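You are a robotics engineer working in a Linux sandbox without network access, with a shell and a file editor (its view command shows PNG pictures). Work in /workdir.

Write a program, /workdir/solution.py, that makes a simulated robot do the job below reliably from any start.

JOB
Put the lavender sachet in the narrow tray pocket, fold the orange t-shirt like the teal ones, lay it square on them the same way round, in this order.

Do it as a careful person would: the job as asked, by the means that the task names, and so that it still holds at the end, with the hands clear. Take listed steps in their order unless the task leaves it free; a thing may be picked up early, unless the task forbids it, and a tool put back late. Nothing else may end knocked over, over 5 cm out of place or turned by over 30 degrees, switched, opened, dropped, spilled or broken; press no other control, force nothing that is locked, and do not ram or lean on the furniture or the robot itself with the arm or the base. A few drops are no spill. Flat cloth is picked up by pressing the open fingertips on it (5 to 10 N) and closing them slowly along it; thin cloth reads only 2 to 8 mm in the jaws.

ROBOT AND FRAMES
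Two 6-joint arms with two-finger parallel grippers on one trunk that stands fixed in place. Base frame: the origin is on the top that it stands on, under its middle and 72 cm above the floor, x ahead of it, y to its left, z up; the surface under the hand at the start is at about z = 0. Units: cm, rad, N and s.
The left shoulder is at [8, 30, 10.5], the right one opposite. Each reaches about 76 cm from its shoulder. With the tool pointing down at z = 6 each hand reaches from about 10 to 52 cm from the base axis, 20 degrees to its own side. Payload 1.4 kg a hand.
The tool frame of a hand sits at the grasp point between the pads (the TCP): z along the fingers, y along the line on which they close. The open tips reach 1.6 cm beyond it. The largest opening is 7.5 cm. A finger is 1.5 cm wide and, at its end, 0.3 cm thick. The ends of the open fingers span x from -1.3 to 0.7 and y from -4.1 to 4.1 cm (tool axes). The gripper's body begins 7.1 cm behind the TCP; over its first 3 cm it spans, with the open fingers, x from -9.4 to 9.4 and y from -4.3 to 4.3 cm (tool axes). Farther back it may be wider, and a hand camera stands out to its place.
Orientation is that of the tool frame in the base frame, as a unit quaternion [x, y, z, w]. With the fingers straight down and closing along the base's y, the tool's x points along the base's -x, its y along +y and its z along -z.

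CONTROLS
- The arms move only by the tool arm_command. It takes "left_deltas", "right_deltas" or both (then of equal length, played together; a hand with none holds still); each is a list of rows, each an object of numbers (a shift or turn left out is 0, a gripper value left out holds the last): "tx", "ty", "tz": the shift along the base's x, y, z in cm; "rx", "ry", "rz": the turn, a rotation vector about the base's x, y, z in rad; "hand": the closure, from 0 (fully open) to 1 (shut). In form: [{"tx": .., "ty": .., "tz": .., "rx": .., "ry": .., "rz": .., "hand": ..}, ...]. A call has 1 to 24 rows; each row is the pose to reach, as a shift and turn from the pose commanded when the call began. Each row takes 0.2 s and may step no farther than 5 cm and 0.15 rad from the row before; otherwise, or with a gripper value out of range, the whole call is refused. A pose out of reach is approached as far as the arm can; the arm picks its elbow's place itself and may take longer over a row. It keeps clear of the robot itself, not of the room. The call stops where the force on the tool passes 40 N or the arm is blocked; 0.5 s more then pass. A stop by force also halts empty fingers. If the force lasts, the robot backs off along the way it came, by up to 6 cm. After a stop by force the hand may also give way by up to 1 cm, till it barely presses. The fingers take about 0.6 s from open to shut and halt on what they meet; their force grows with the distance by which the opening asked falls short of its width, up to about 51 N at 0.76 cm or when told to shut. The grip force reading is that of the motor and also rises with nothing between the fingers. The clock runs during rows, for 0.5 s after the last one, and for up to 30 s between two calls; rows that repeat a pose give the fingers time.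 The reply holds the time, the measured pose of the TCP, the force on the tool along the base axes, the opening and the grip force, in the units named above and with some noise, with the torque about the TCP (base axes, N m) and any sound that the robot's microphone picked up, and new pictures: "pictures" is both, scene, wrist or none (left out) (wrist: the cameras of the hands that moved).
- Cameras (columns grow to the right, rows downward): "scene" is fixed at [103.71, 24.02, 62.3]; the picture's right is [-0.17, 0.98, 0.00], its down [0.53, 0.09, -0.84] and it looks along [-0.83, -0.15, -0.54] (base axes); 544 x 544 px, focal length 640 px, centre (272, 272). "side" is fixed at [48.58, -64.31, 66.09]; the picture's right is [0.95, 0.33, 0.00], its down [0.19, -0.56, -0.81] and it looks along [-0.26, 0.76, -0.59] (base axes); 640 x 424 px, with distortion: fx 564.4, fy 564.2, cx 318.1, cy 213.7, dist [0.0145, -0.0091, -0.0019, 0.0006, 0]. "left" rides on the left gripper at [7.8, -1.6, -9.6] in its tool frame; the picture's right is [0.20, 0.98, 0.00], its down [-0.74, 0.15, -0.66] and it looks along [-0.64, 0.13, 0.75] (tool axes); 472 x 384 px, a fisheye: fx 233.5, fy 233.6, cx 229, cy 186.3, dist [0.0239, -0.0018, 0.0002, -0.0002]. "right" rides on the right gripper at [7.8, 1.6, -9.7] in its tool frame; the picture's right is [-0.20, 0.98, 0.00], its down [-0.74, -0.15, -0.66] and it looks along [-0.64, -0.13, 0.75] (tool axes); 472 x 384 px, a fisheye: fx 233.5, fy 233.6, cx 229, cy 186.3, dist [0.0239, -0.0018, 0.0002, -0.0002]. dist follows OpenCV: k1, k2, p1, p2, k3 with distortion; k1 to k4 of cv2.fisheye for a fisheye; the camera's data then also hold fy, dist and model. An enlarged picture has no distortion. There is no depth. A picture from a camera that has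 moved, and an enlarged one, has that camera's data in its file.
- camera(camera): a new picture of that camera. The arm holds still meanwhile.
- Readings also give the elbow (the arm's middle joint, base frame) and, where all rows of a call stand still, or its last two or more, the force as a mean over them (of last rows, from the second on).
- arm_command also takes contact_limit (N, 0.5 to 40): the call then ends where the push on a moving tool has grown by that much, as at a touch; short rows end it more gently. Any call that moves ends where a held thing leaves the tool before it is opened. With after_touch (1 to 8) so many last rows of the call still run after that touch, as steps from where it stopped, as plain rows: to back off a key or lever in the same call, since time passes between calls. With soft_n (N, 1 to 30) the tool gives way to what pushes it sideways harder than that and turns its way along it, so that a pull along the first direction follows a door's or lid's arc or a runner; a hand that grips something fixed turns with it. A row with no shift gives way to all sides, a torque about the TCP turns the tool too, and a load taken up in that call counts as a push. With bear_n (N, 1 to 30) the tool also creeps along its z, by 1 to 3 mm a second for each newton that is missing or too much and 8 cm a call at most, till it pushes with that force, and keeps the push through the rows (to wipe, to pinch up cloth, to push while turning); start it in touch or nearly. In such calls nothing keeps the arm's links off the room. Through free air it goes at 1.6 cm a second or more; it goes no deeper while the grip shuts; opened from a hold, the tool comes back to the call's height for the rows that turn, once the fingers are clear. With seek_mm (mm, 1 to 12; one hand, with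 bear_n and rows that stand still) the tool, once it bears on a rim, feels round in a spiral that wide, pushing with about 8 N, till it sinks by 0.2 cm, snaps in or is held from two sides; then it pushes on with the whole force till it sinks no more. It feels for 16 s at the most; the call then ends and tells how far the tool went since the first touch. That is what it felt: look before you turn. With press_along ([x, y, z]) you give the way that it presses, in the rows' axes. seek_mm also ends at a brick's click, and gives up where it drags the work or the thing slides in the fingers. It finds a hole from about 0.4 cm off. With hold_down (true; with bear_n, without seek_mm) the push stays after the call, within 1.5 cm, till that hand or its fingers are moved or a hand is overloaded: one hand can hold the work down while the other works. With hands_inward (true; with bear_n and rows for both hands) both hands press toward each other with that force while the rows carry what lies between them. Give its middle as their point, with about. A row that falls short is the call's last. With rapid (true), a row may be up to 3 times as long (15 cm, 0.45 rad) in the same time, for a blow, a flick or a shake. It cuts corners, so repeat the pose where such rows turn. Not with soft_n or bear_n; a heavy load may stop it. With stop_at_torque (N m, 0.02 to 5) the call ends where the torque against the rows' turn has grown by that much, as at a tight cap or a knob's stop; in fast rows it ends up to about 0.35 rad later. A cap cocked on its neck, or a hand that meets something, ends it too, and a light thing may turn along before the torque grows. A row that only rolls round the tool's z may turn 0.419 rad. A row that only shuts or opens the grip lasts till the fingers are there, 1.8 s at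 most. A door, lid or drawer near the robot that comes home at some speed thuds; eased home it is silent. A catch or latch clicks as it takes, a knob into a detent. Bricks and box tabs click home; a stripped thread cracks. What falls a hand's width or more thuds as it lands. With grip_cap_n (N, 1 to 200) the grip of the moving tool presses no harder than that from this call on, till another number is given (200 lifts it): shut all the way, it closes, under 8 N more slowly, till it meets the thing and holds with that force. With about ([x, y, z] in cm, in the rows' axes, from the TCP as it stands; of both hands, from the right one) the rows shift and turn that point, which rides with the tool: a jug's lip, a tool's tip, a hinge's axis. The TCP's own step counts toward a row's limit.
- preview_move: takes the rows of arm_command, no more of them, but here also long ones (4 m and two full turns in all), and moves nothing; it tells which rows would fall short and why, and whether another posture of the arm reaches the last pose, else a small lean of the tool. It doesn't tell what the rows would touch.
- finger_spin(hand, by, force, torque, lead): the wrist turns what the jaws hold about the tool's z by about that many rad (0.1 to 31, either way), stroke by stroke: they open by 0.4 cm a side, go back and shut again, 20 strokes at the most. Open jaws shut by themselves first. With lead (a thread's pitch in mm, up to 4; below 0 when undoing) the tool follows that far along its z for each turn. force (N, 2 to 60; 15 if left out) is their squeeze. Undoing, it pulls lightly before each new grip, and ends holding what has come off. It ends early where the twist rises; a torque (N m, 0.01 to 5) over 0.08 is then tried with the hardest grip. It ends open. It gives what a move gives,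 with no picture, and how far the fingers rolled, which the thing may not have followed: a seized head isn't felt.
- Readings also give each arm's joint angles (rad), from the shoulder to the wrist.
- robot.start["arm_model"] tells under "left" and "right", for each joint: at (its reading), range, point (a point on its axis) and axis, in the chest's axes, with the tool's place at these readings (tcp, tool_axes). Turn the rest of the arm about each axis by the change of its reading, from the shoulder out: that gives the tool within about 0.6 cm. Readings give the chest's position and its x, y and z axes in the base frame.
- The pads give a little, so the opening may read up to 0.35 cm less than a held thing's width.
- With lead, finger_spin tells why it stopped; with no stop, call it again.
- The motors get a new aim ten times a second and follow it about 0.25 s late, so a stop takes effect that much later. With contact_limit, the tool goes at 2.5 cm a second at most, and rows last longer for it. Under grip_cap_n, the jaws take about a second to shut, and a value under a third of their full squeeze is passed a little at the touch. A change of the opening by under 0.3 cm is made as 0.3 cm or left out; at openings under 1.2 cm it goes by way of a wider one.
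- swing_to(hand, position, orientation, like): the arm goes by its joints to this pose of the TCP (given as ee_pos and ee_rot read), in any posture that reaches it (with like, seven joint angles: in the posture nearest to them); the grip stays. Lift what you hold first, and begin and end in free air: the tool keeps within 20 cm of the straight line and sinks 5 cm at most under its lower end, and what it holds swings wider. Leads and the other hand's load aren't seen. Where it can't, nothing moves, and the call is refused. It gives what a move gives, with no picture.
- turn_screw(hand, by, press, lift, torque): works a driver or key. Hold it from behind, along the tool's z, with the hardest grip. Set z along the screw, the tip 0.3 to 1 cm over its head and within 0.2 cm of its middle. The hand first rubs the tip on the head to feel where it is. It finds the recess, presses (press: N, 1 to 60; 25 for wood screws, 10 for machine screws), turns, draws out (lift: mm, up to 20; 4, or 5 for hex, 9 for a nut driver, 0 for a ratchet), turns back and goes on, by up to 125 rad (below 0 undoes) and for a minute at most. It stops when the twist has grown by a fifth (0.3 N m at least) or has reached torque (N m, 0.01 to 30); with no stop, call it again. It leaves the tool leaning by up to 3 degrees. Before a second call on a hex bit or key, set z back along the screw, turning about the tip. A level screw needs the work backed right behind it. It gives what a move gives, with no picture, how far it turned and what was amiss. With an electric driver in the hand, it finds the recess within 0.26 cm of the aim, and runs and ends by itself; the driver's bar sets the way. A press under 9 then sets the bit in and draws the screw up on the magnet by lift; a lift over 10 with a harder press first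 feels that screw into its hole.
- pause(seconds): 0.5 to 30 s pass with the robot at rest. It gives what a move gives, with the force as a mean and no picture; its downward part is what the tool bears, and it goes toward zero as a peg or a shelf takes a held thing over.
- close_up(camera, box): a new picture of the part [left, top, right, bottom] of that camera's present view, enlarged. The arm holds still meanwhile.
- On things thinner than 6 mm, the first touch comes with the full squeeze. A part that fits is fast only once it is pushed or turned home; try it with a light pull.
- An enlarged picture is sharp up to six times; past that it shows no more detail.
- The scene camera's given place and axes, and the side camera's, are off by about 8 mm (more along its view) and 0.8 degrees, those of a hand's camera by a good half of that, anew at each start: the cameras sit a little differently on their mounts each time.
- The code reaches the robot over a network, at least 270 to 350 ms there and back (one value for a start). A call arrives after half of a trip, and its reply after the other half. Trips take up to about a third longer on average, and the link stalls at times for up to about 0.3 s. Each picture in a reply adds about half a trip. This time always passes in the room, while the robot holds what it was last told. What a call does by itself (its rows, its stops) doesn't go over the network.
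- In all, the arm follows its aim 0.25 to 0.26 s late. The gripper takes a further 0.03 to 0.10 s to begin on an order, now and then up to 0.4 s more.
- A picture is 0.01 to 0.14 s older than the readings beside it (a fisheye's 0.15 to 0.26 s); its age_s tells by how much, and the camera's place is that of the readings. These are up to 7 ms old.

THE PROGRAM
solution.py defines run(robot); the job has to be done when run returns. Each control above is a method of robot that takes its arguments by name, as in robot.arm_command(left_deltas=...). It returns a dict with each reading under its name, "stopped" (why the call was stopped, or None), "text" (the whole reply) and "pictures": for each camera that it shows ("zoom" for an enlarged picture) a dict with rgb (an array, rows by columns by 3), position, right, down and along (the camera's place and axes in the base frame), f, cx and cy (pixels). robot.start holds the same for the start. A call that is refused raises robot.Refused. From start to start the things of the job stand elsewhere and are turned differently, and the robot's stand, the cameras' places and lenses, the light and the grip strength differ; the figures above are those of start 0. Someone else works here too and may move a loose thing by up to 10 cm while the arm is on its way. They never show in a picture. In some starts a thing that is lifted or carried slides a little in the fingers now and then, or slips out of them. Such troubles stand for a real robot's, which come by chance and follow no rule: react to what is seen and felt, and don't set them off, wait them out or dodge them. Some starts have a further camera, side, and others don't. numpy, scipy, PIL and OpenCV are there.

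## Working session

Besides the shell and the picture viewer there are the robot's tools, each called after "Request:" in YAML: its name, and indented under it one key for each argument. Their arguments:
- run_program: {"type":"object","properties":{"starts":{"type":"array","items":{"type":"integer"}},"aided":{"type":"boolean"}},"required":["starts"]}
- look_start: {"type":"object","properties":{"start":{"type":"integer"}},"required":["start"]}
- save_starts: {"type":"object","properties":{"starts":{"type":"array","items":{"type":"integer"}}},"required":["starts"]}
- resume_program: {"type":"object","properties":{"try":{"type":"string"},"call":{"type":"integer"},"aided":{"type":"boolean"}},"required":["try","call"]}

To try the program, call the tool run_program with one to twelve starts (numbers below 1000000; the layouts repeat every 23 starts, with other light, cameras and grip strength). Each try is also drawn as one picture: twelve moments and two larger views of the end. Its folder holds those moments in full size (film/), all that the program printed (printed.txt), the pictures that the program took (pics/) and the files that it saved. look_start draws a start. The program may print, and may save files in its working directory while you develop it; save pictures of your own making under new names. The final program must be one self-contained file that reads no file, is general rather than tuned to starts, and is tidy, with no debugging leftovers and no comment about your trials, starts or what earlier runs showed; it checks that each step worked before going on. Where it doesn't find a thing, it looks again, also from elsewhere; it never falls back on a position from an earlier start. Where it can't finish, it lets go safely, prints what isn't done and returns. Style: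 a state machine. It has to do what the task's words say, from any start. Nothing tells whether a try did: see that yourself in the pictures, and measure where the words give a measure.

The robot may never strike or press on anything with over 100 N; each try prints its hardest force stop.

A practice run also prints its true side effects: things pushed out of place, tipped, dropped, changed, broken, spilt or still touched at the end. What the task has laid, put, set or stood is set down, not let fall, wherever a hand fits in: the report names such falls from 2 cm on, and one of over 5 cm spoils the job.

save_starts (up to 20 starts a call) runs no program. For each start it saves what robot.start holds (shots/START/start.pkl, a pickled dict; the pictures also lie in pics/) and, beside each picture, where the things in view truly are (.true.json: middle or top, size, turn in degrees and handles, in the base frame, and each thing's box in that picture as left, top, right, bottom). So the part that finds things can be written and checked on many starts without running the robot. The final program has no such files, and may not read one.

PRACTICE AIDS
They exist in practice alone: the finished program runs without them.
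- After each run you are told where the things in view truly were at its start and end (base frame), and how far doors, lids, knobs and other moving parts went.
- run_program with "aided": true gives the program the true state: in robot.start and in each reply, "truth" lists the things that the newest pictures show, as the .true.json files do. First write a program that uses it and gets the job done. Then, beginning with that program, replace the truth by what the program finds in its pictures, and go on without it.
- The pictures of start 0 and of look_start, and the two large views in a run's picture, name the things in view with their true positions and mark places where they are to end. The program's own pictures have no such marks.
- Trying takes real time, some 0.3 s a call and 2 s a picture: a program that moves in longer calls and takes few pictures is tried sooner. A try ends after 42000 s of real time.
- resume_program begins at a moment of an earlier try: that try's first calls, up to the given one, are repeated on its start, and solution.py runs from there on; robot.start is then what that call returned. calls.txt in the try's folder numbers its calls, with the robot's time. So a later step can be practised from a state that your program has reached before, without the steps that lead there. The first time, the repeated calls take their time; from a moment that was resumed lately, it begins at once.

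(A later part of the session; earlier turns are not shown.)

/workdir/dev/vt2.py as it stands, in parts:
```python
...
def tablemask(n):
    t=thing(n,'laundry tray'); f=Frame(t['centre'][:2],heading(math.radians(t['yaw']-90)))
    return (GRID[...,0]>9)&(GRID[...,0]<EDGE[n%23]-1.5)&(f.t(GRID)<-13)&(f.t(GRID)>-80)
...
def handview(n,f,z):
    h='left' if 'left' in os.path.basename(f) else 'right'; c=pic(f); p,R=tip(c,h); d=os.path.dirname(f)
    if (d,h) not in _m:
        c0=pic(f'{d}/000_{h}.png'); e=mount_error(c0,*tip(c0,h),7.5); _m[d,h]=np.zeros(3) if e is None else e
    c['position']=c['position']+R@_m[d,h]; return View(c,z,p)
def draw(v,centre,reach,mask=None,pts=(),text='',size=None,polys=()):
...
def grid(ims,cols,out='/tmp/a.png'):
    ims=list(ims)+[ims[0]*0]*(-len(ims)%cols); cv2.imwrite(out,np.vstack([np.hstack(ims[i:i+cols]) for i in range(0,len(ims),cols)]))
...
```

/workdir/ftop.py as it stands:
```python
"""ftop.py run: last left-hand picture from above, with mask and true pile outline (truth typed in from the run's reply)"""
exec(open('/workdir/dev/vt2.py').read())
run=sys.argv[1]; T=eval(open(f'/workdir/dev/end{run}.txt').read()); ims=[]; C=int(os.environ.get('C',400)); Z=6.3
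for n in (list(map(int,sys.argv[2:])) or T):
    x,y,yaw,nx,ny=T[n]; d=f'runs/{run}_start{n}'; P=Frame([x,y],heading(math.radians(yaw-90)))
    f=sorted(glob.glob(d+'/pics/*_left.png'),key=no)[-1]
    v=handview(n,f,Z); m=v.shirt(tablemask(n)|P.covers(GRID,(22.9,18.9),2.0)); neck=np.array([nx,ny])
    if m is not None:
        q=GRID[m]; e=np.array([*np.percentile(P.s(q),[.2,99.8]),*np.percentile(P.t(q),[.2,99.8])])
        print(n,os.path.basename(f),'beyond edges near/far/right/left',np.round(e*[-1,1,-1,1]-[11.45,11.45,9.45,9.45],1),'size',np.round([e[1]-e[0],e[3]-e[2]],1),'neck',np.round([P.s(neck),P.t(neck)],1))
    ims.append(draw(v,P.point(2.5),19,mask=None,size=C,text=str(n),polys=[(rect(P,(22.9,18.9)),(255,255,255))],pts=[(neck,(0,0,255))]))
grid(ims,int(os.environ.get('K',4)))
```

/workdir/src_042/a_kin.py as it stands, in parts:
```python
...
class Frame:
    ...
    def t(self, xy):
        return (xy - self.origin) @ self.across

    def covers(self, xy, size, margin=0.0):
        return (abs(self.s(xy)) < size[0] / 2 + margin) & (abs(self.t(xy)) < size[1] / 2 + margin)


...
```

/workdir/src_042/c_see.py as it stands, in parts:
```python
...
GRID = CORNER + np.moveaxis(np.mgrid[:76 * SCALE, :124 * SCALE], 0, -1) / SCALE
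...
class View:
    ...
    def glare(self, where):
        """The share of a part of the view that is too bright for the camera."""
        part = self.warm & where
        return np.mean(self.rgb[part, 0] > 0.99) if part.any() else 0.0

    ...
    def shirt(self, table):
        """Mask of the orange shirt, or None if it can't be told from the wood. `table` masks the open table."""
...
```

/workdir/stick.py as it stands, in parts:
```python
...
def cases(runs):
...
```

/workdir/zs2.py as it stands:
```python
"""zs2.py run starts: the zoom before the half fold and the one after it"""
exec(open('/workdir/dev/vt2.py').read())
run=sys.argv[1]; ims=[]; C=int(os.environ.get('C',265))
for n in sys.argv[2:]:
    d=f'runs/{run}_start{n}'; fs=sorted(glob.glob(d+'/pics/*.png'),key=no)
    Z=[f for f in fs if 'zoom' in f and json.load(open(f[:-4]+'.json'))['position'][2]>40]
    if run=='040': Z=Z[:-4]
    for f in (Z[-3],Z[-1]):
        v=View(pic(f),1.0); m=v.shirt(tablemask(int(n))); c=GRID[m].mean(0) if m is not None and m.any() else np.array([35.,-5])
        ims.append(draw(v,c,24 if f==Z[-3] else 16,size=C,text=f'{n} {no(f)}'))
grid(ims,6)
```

View /tmp/b.png

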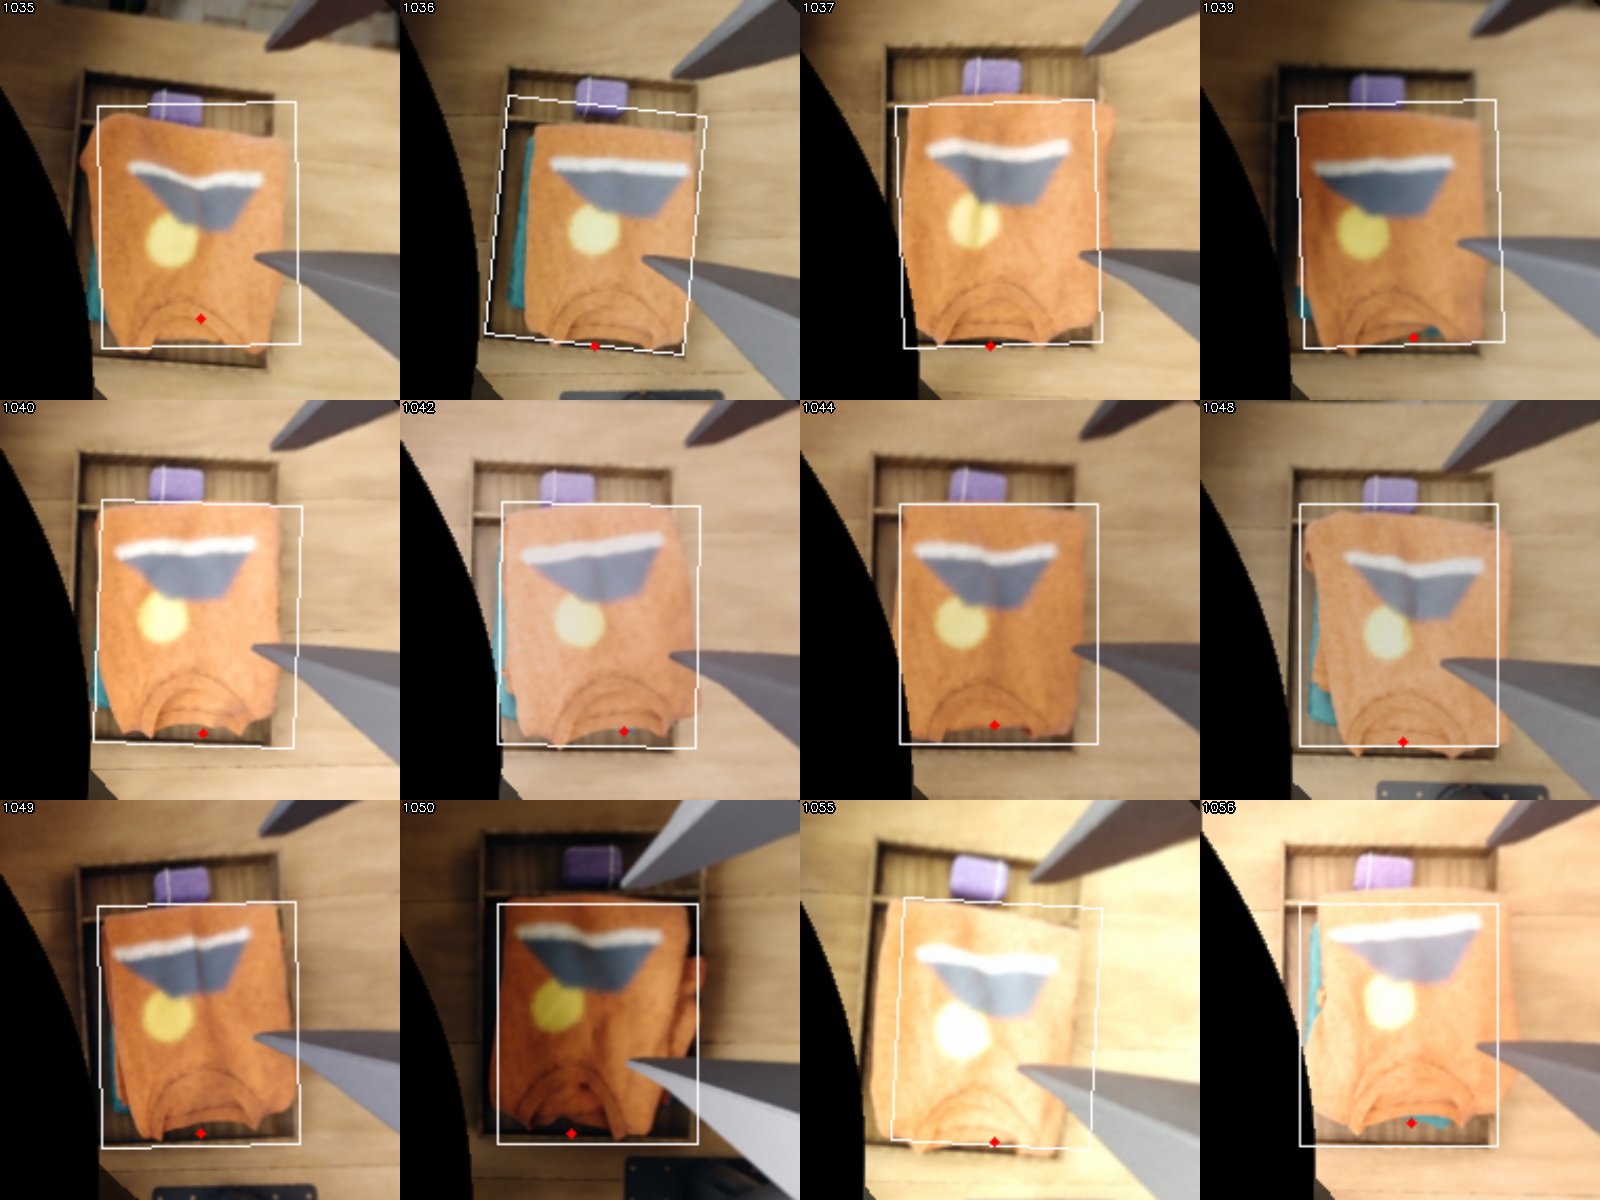

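View /tmp/a.png

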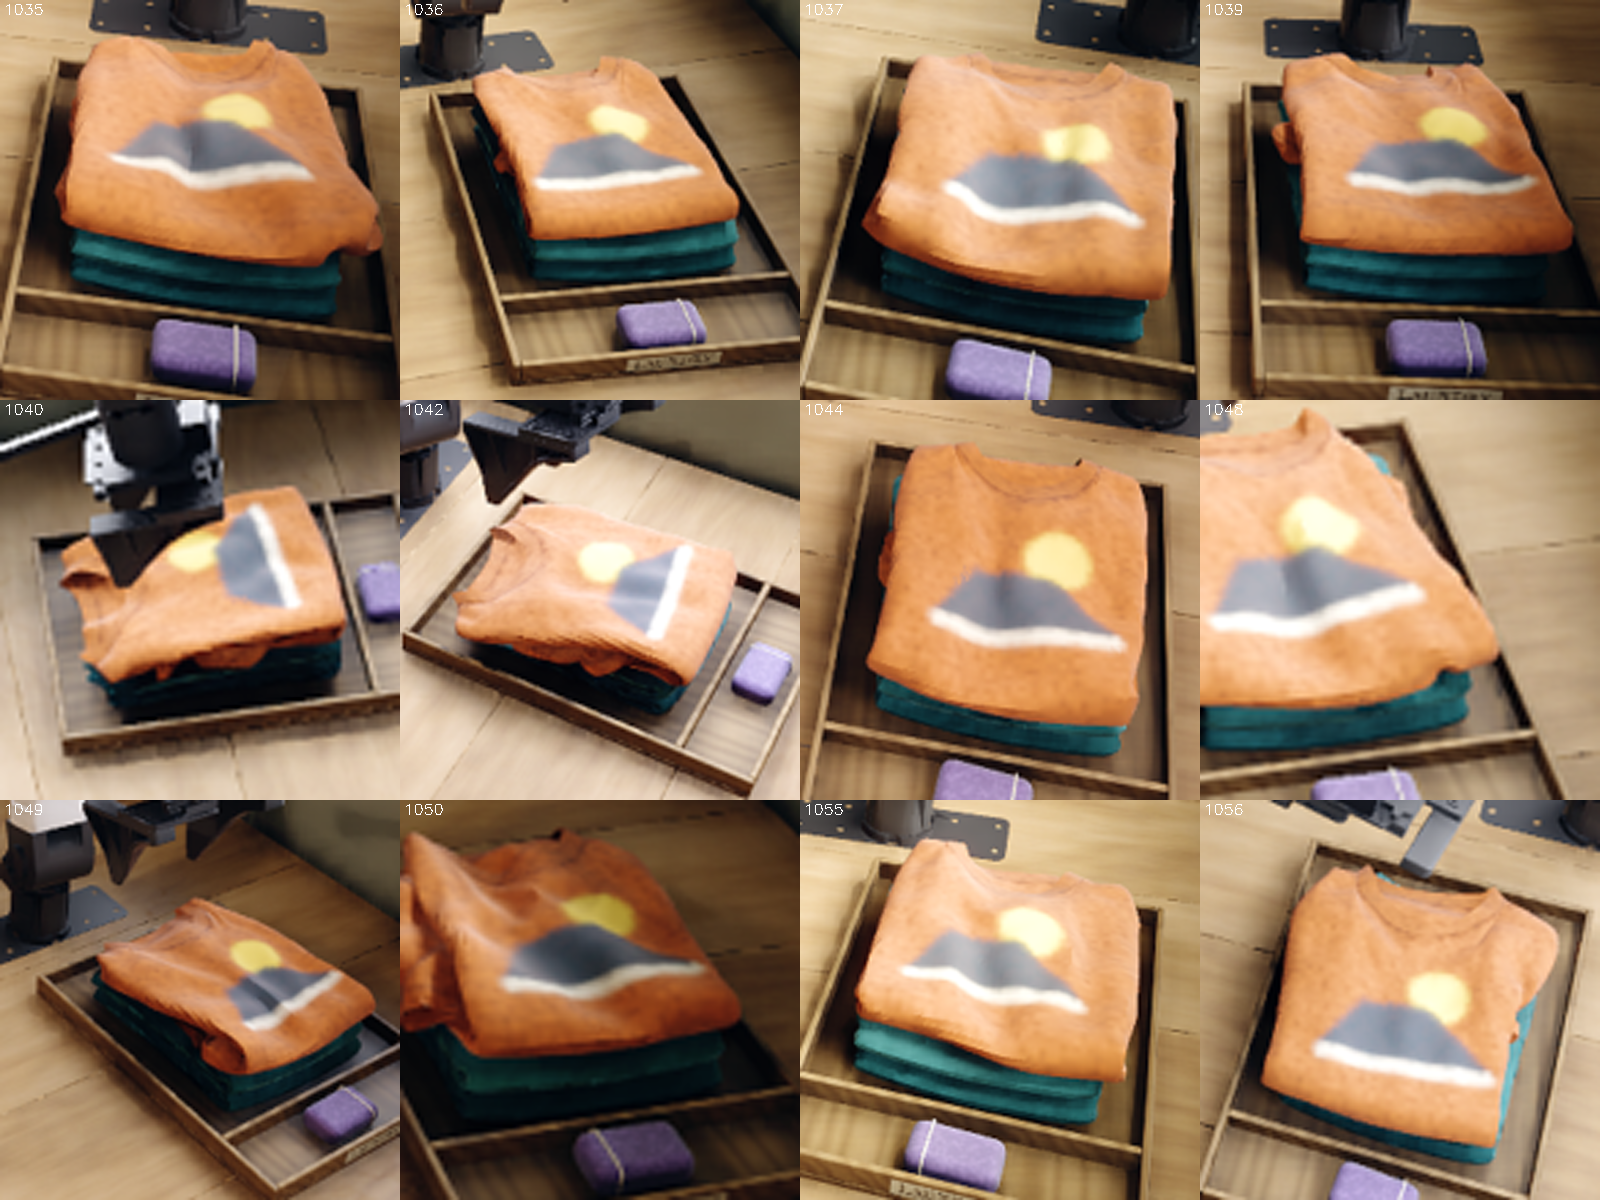

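```bash
cd /workdir && ls runs/042_start1050/film runs/042_start1050 && C=530 K=3 OMP_NUM_THREADS=1 python ftop.py 042 1050 1056 1036 1037 1055 1035; cp /tmp/a.png /tmp/b.png; OMP_NUM_THREADS=1 python zs2.py 042 1035 1036 1037 1039 1040 1042 1044 1048 1049 1050 1055 1056
```

```text
runs/042_start1050:
calls.txt
film
film.png
pics
printed.txt
solution.py

runs/042_start1050/film:
00_0s.png
01_20s.png
02_43s.png
03_63s.png
04_87s.png
05_117s.png
06_136s.png
07_170s.png
08_197s.png
09_221s.png
10_261s.png
11_316s.png
1050 131_left.png beyond edges near/far/right/left [-1.1  0.7  0.6  0.4] size [22.6 20. ] neck [-10.5   2.5]
1056 132_left.png beyond edges near/far/right/left [-1.8 -3.   1.9 -3.5] size [18.2 17.4] neck [-9.3 -1.3]
1036 126_left.png beyond edges near/far/right/left [ 0.  -1.8  0.4 -2.9] size [21.2 16.4] neck [-11.3  -1.2]
1037 127_left.png beyond edges near/far/right/left [-0.1  0.9  1.7 -0.2] size [23.6 20.4] neck [-11.5   1.2]
1055 136_left.png beyond edges near/far/right/left [7.5 2.5 1.6 2.1] size [32.9 22.6] neck [-11.2  -0.5]
1035 127_left.png beyond edges near/far/right/left [ 0.6 -0.8 -1.1  1.2] size [22.6 19. ] neck [-8.9 -0.1]
```

View /tmp/b.png

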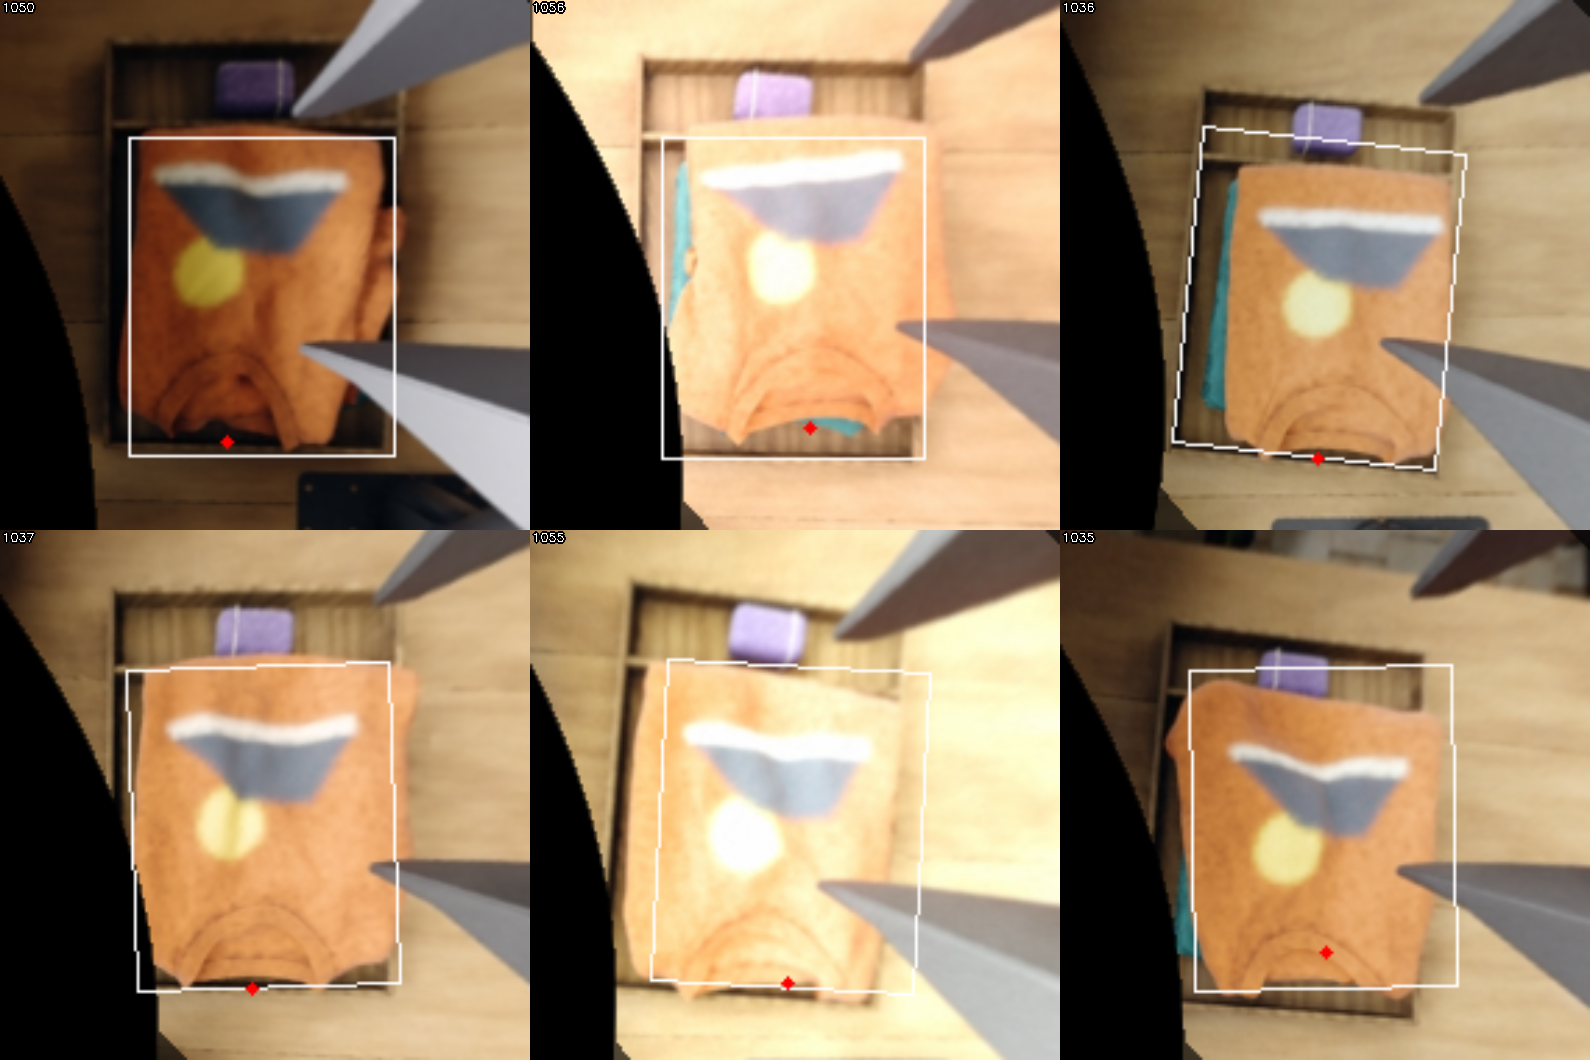

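View /tmp/a.png

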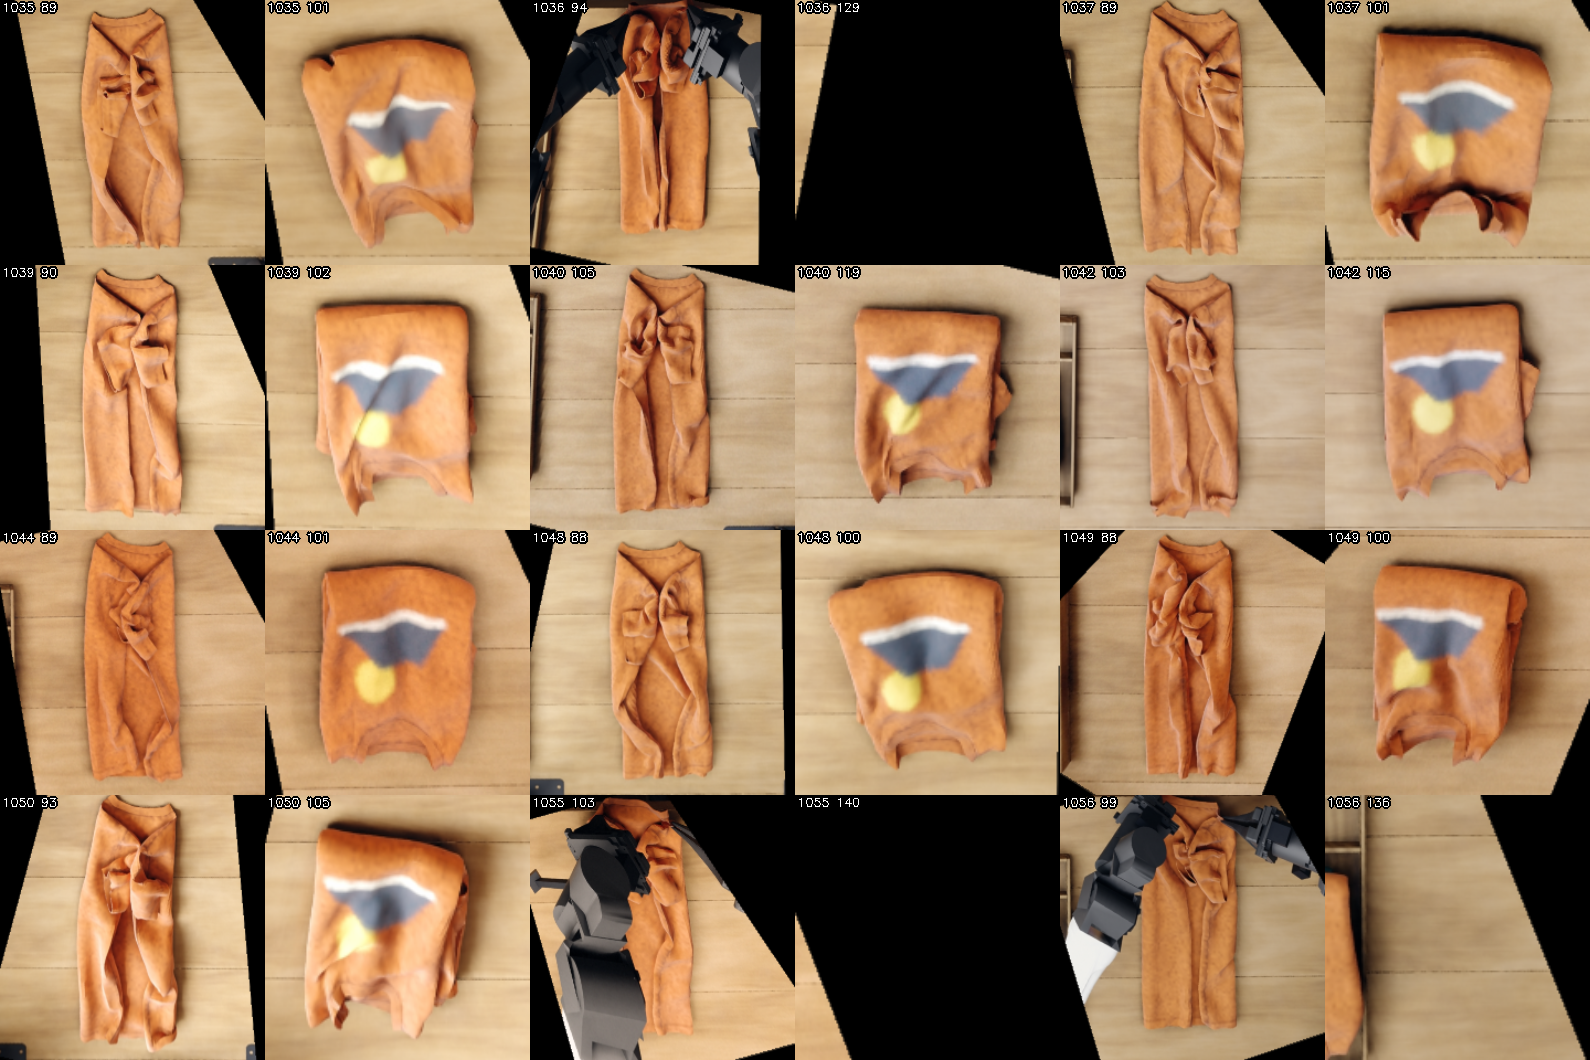

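View /workdir/runs/042_start1050/film.png

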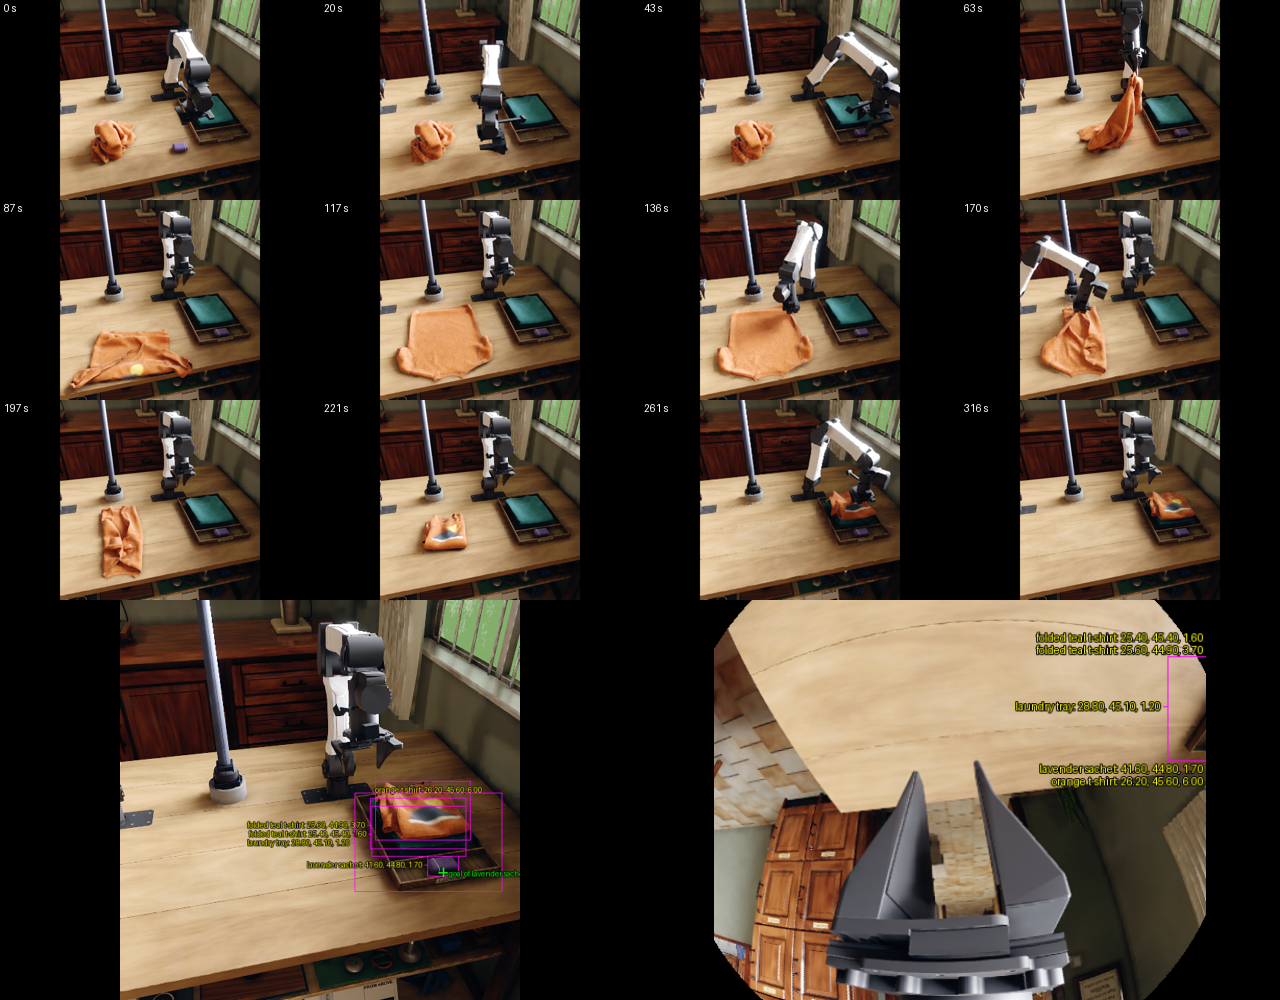

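```bash
cd /workdir && python - <<'E'
import cv2,glob,os,numpy as np
no=lambda f:int(os.path.basename(f)[:3])
ims=[]
for n in (1036,1055,1056):
    f=sorted(glob.glob(f'runs/042_start{n}/pics/*_zoom.png'),key=no)[-1]; im=cv2.imread(f); print(f,im.shape)
    s=520/max(im.shape[:2]); im=cv2.resize(im,None,fx=s,fy=s,interpolation=cv2.INTER_AREA); c=np.zeros((520,520,3),np.uint8); c[:im.shape[0],:im.shape[1]]=im; cv2.putText(c,str(n),(3,16),0,.6,(255,255,255),2); ims.append(c)
for fr in ('10_261s','11_316s'):
    im=cv2.imread(f'runs/042_start1050/film/{fr}.png'); print(im.shape); h=im.shape[0]; k=h/400
    c=cv2.resize(im[int(160*k):int(290*k),int(228*k):int(358*k)],(520,520),interpolation=cv2.INTER_CUBIC); cv2.putText(c,'1050 '+fr,(3,16),0,.6,(255,255,255),2); ims.append(c)
f=sorted(glob.glob('runs/042_start1050/pics/*_left.png'),key=no)[-1]; im=cv2.imread(f); im=np.clip(255*(im/255.)**.7,0,255).astype(np.uint8); ims.append(cv2.resize(im[:384,44:428],(520,520),interpolation=cv2.INTER_CUBIC))
cv2.imwrite('/tmp/a.png',np.vstack([np.hstack(ims[:3]),np.hstack(ims[3:])]))
E
cat stick.py
```

```text
runs/042_start1036/pics/129_zoom.png (544, 544, 3)
runs/042_start1055/pics/140_zoom.png (544, 544, 3)
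runs/042_start1056/pics/136_zoom.png (544, 544, 3)
(400, 640, 3)
(400, 640, 3)
"""how far the outline leaves the shirt's own best rectangle, in the final top views"""
exec(open('/workdir/dev/vt2.py').read())
def cases(runs):
    for run in runs:
        if os.path.exists(f'/workdir/dev/end{run}.txt'):
            for n,(x,y,yaw,*_) in eval(open(f'/workdir/dev/end{run}.txt').read()).items():
                yield n,Frame([x,y],heading(math.radians(yaw-90))),sorted(glob.glob(f'runs/{run}_start{n}/pics/*_left.png'),key=no)[-1]
        else:
            for d in sorted(glob.glob(f'runs/{run}_start*')):
                n=int(d.split('start')[1]); L=open(d+'/log.txt').read().splitlines(); E=json.loads([l for l in L if l.startswith('END')][-1][4:])
                t=max((t for t in E if 'teal' in t['name']),key=lambda t:t['centre'][2])
                yield n,Frame(t['centre'][:2],heading(math.radians(t['yaw']-90))),[x for x in shots(d) if x[2]=='left' and not x[3]][-1][4]
ims=[]
for n,P,f in cases(sys.argv[1:]):
    v=handview(n,f,6.3); m=v.shirt(tablemask(n)|P.covers(GRID,(22.9,18.9),2.0)); q=GRID[m]
    c,(a,b),deg=cv2.minAreaRect(np.float32(q)); yaw=(math.radians(deg)-angle(P.along)+math.pi/4)%(math.pi/2)-math.pi/4
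    F=Frame(q.mean(0),heading(angle(P.along)+yaw)); s,t=F.s(q),F.t(q); out=[]
    for u,w,half in((s,t,7),(t,s,9)):
        lanes=[abs(w-k)<.3 for k in np.arange(-half-2,half+2.1,.5)]
        for sg in(-1,1):
            prof=np.array([(sg*u[l]).max() for l in lanes if l.any()]); out.append(prof.max()-np.median(prof))
    print(n,'yaw',round(math.degrees(yaw)),'out near/far/right/left',np.round(out,1),'fill',round(area(m)/a/b,2),'rect',round(max(a,b),1),round(min(a,b),1))
    ims.append(draw(v,P.origin,15,mask=m,size=260,text=str(n)))
grid(ims,6)
```

View /tmp/a.png

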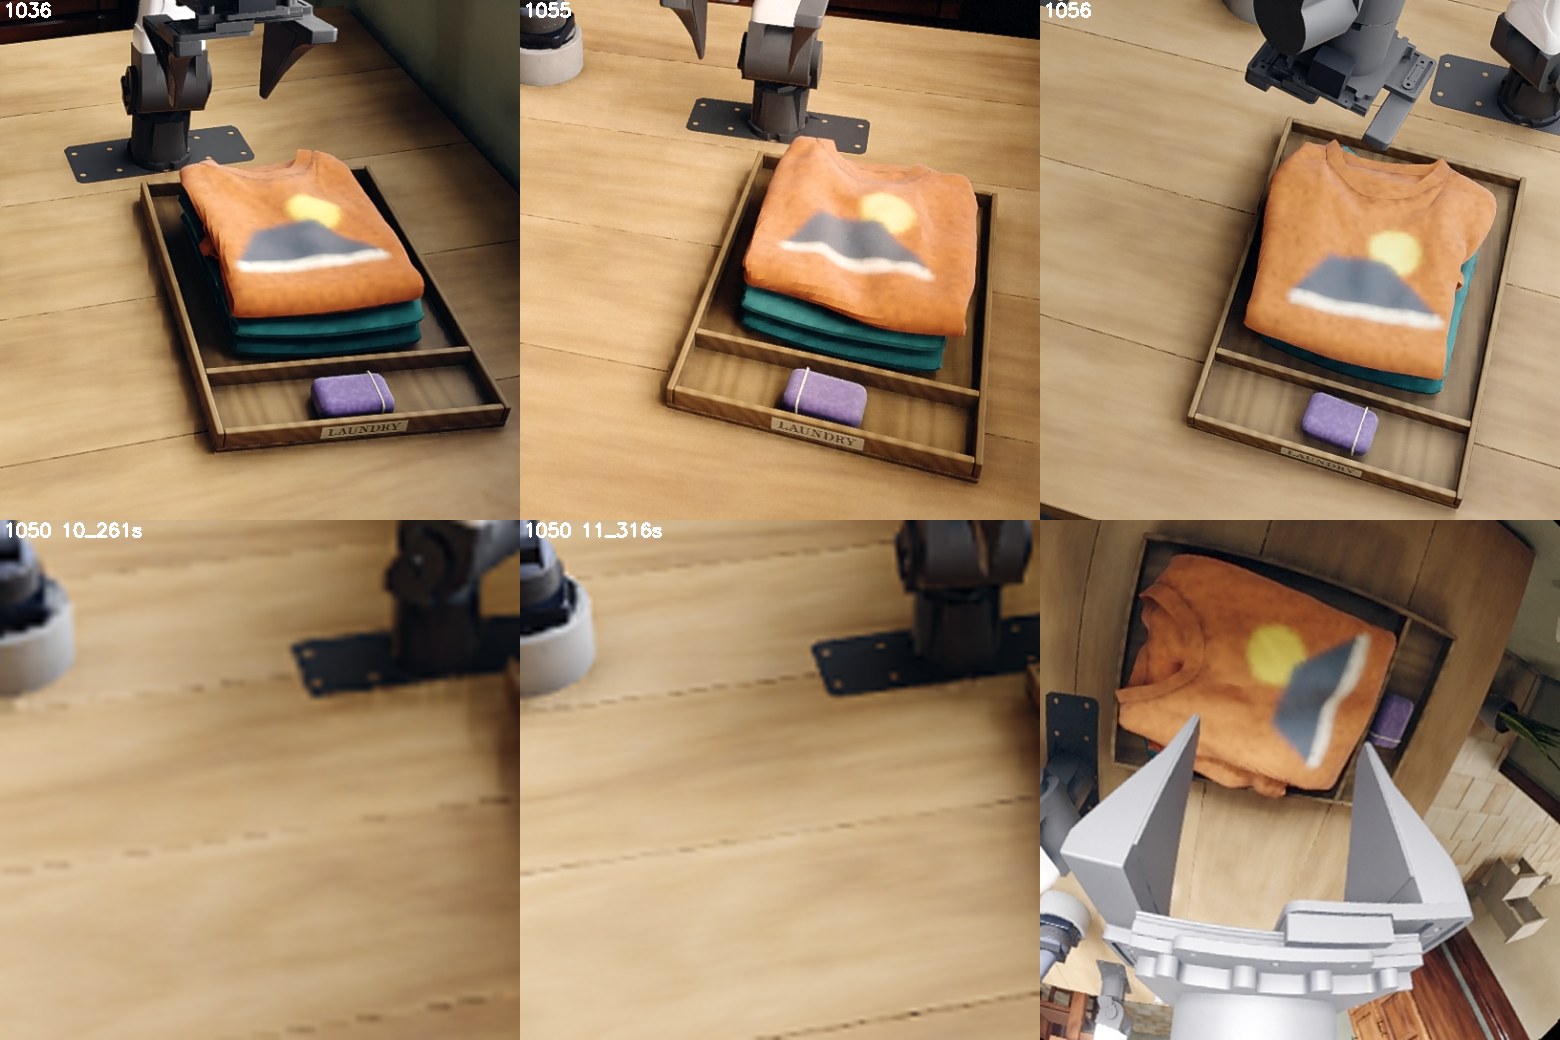

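```bash
cd /workdir && cat > stick2.py <<'E'
"""side profiles of the final top views"""
exec(open('/workdir/stick.py').read().split('ims=[]')[0])
ims=[]
for n,P,f in cases(sys.argv[1:]):
    v=handview(n,f,6.3); m=v.shirt(tablemask(n)|P.covers(GRID,(22.9,18.9),2.0)); q=GRID[m]; s,t=P.s(q),P.t(q); st=np.arange(-9,10.1,1.0); txt=''
    for sg in (-1,1):
        prof=np.array([(sg*t[abs(s-k)<.5]).max(initial=0) for k in st]); i=prof.argmax()
        txt+=f' | {"R" if sg<0 else "L"} med {np.median(prof):4.1f} max {prof[i]:4.1f} out {prof[i]-np.median(prof):3.1f} at {st[i]:3.0f}'
    print(n,txt,'glare',round(v.glare(P.covers(GRID,(22.9,18.9),2.0)),2))
    ims.append(draw(v,P.origin,15,mask=m,size=175,text=str(n)))
grid(ims,9)
E
OMP_NUM_THREADS=1 python stick2.py 039 041 042
```

```text
1000  | R med  8.8 max  9.1 out 0.3 at  -1 | L med  9.9 max 10.6 out 0.7 at   8 glare 0.22
1001  | R med  8.1 max  8.5 out 0.4 at   9 | L med 10.3 max 10.5 out 0.2 at  -3 glare 0.01
1002  | R med  8.6 max  9.2 out 0.6 at  -8 | L med  9.0 max  9.8 out 0.8 at  -5 glare 0.08
1003  | R med 10.1 max 10.3 out 0.2 at  -5 | L med  8.1 max  8.5 out 0.4 at   4 glare 0.32
1004  | R med 10.1 max 10.9 out 0.8 at   6 | L med  8.6 max  8.9 out 0.3 at  -7 glare 0.0
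1005  | R med 10.4 max 11.0 out 0.6 at  -7 | L med  7.9 max 10.0 out 2.1 at   8 glare 0.3
1006  | R med 10.1 max 11.5 out 1.4 at  -5 | L med  7.9 max  8.2 out 0.3 at   2 glare 0.09
1007  | R med  8.5 max  8.8 out 0.3 at   8 | L med  9.3 max 10.2 out 0.9 at   3 glare 0.46
1008  | R med  9.5 max 10.0 out 0.5 at   9 | L med  9.0 max  9.3 out 0.3 at  -4 glare 0.26
1009  | R med  7.6 max  8.2 out 0.6 at   9 | L med 10.1 max 10.4 out 0.2 at   0 glare 0.0
1010  | R med 10.6 max 10.8 out 0.2 at  -1 | L med  7.8 max  9.0 out 1.2 at   4 glare 0.0
1011  | R med 10.0 max 10.2 out 0.3 at   4 | L med  8.5 max  9.5 out 1.0 at   9 glare 0.45
1012  | R med  8.7 max  9.1 out 0.4 at   4 | L med  6.8 max  8.2 out 1.4 at  10 glare 0.53
1013  | R med  8.4 max  9.1 out 0.7 at  -9 | L med  9.1 max  9.5 out 0.4 at   4 glare 0.0
1014  | R med  9.2 max 12.1 out 2.9 at   9 | L med  8.9 max  9.8 out 1.0 at   0 glare 0.0
1015  | R med  9.7 max  9.9 out 0.2 at   9 | L med 10.1 max 10.4 out 0.3 at  -4 glare 0.0
1016  | R med  9.6 max  9.9 out 0.3 at   1 | L med  9.0 max 10.4 out 1.4 at   9 glare 0.0
1017  | R med  7.4 max  7.6 out 0.2 at   2 | L med 10.4 max 10.8 out 0.4 at   8 glare 0.0
1018  | R med  9.0 max  9.4 out 0.4 at  -6 | L med  8.8 max  9.2 out 0.4 at   8 glare 0.0
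1019  | R med  9.9 max 11.0 out 1.1 at  -1 | L med  9.4 max  9.7 out 0.3 at  -5 glare 0.0
1020  | R med  9.2 max  9.5 out 0.3 at   8 | L med  9.2 max  9.4 out 0.3 at  -7 glare 0.0
1021  | R med  9.2 max  9.6 out 0.4 at   8 | L med  9.5 max 10.0 out 0.5 at  -2 glare 0.22
1022  | R med  8.7 max  9.0 out 0.3 at   8 | L med  9.2 max  9.4 out 0.3 at  -8 glare 0.0
1023  | R med  8.0 max  8.8 out 0.8 at   7 | L med 11.1 max 11.2 out 0.2 at   7 glare 0.0
1035  | R med  8.0 max  8.5 out 0.5 at   7 | L med 10.1 max 11.1 out 1.0 at   6 glare 0.0
1036  | R med  9.4 max 10.1 out 0.7 at  -7 | L med  6.3 max  6.7 out 0.3 at   3 glare 0.0
1037  | R med 10.5 max 11.6 out 1.0 at  10 | L med  8.8 max  9.6 out 0.8 at   0 glare 0.02
1039  | R med  8.1 max  8.2 out 0.1 at   4 | L med  9.4 max  9.9 out 0.5 at  -5 glare 0.0
1040  | R med  7.6 max  8.1 out 0.5 at  -5 | L med  9.5 max 10.2 out 0.7 at   9 glare 0.23
1042  | R med  8.8 max  9.7 out 1.0 at  -8 | L med  8.9 max  9.4 out 0.5 at  10 glare 0.0
1044  | R med  8.2 max  8.4 out 0.2 at   3 | L med  9.6 max 10.2 out 0.6 at  -1 glare 0.0
1048  | R med 10.4 max 10.8 out 0.4 at   3 | L med  7.7 max  9.0 out 1.3 at   6 glare 0.0
1049  | R med  8.5 max  9.5 out 1.1 at  -4 | L med  8.1 max  9.1 out 1.0 at   7 glare 0.0
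1050  | R med  8.7 max 10.5 out 1.8 at   5 | L med  9.3 max 10.1 out 0.8 at  -6 glare 0.0
1055  | R med  8.9 max 11.9 out 3.0 at  -1 | L med 11.5 max 11.6 out 0.1 at   8 glare 0.71
1056  | R med 10.8 max 11.6 out 0.8 at  -1 | L med  3.9 max  6.4 out 2.5 at  -9 glare 0.6
```

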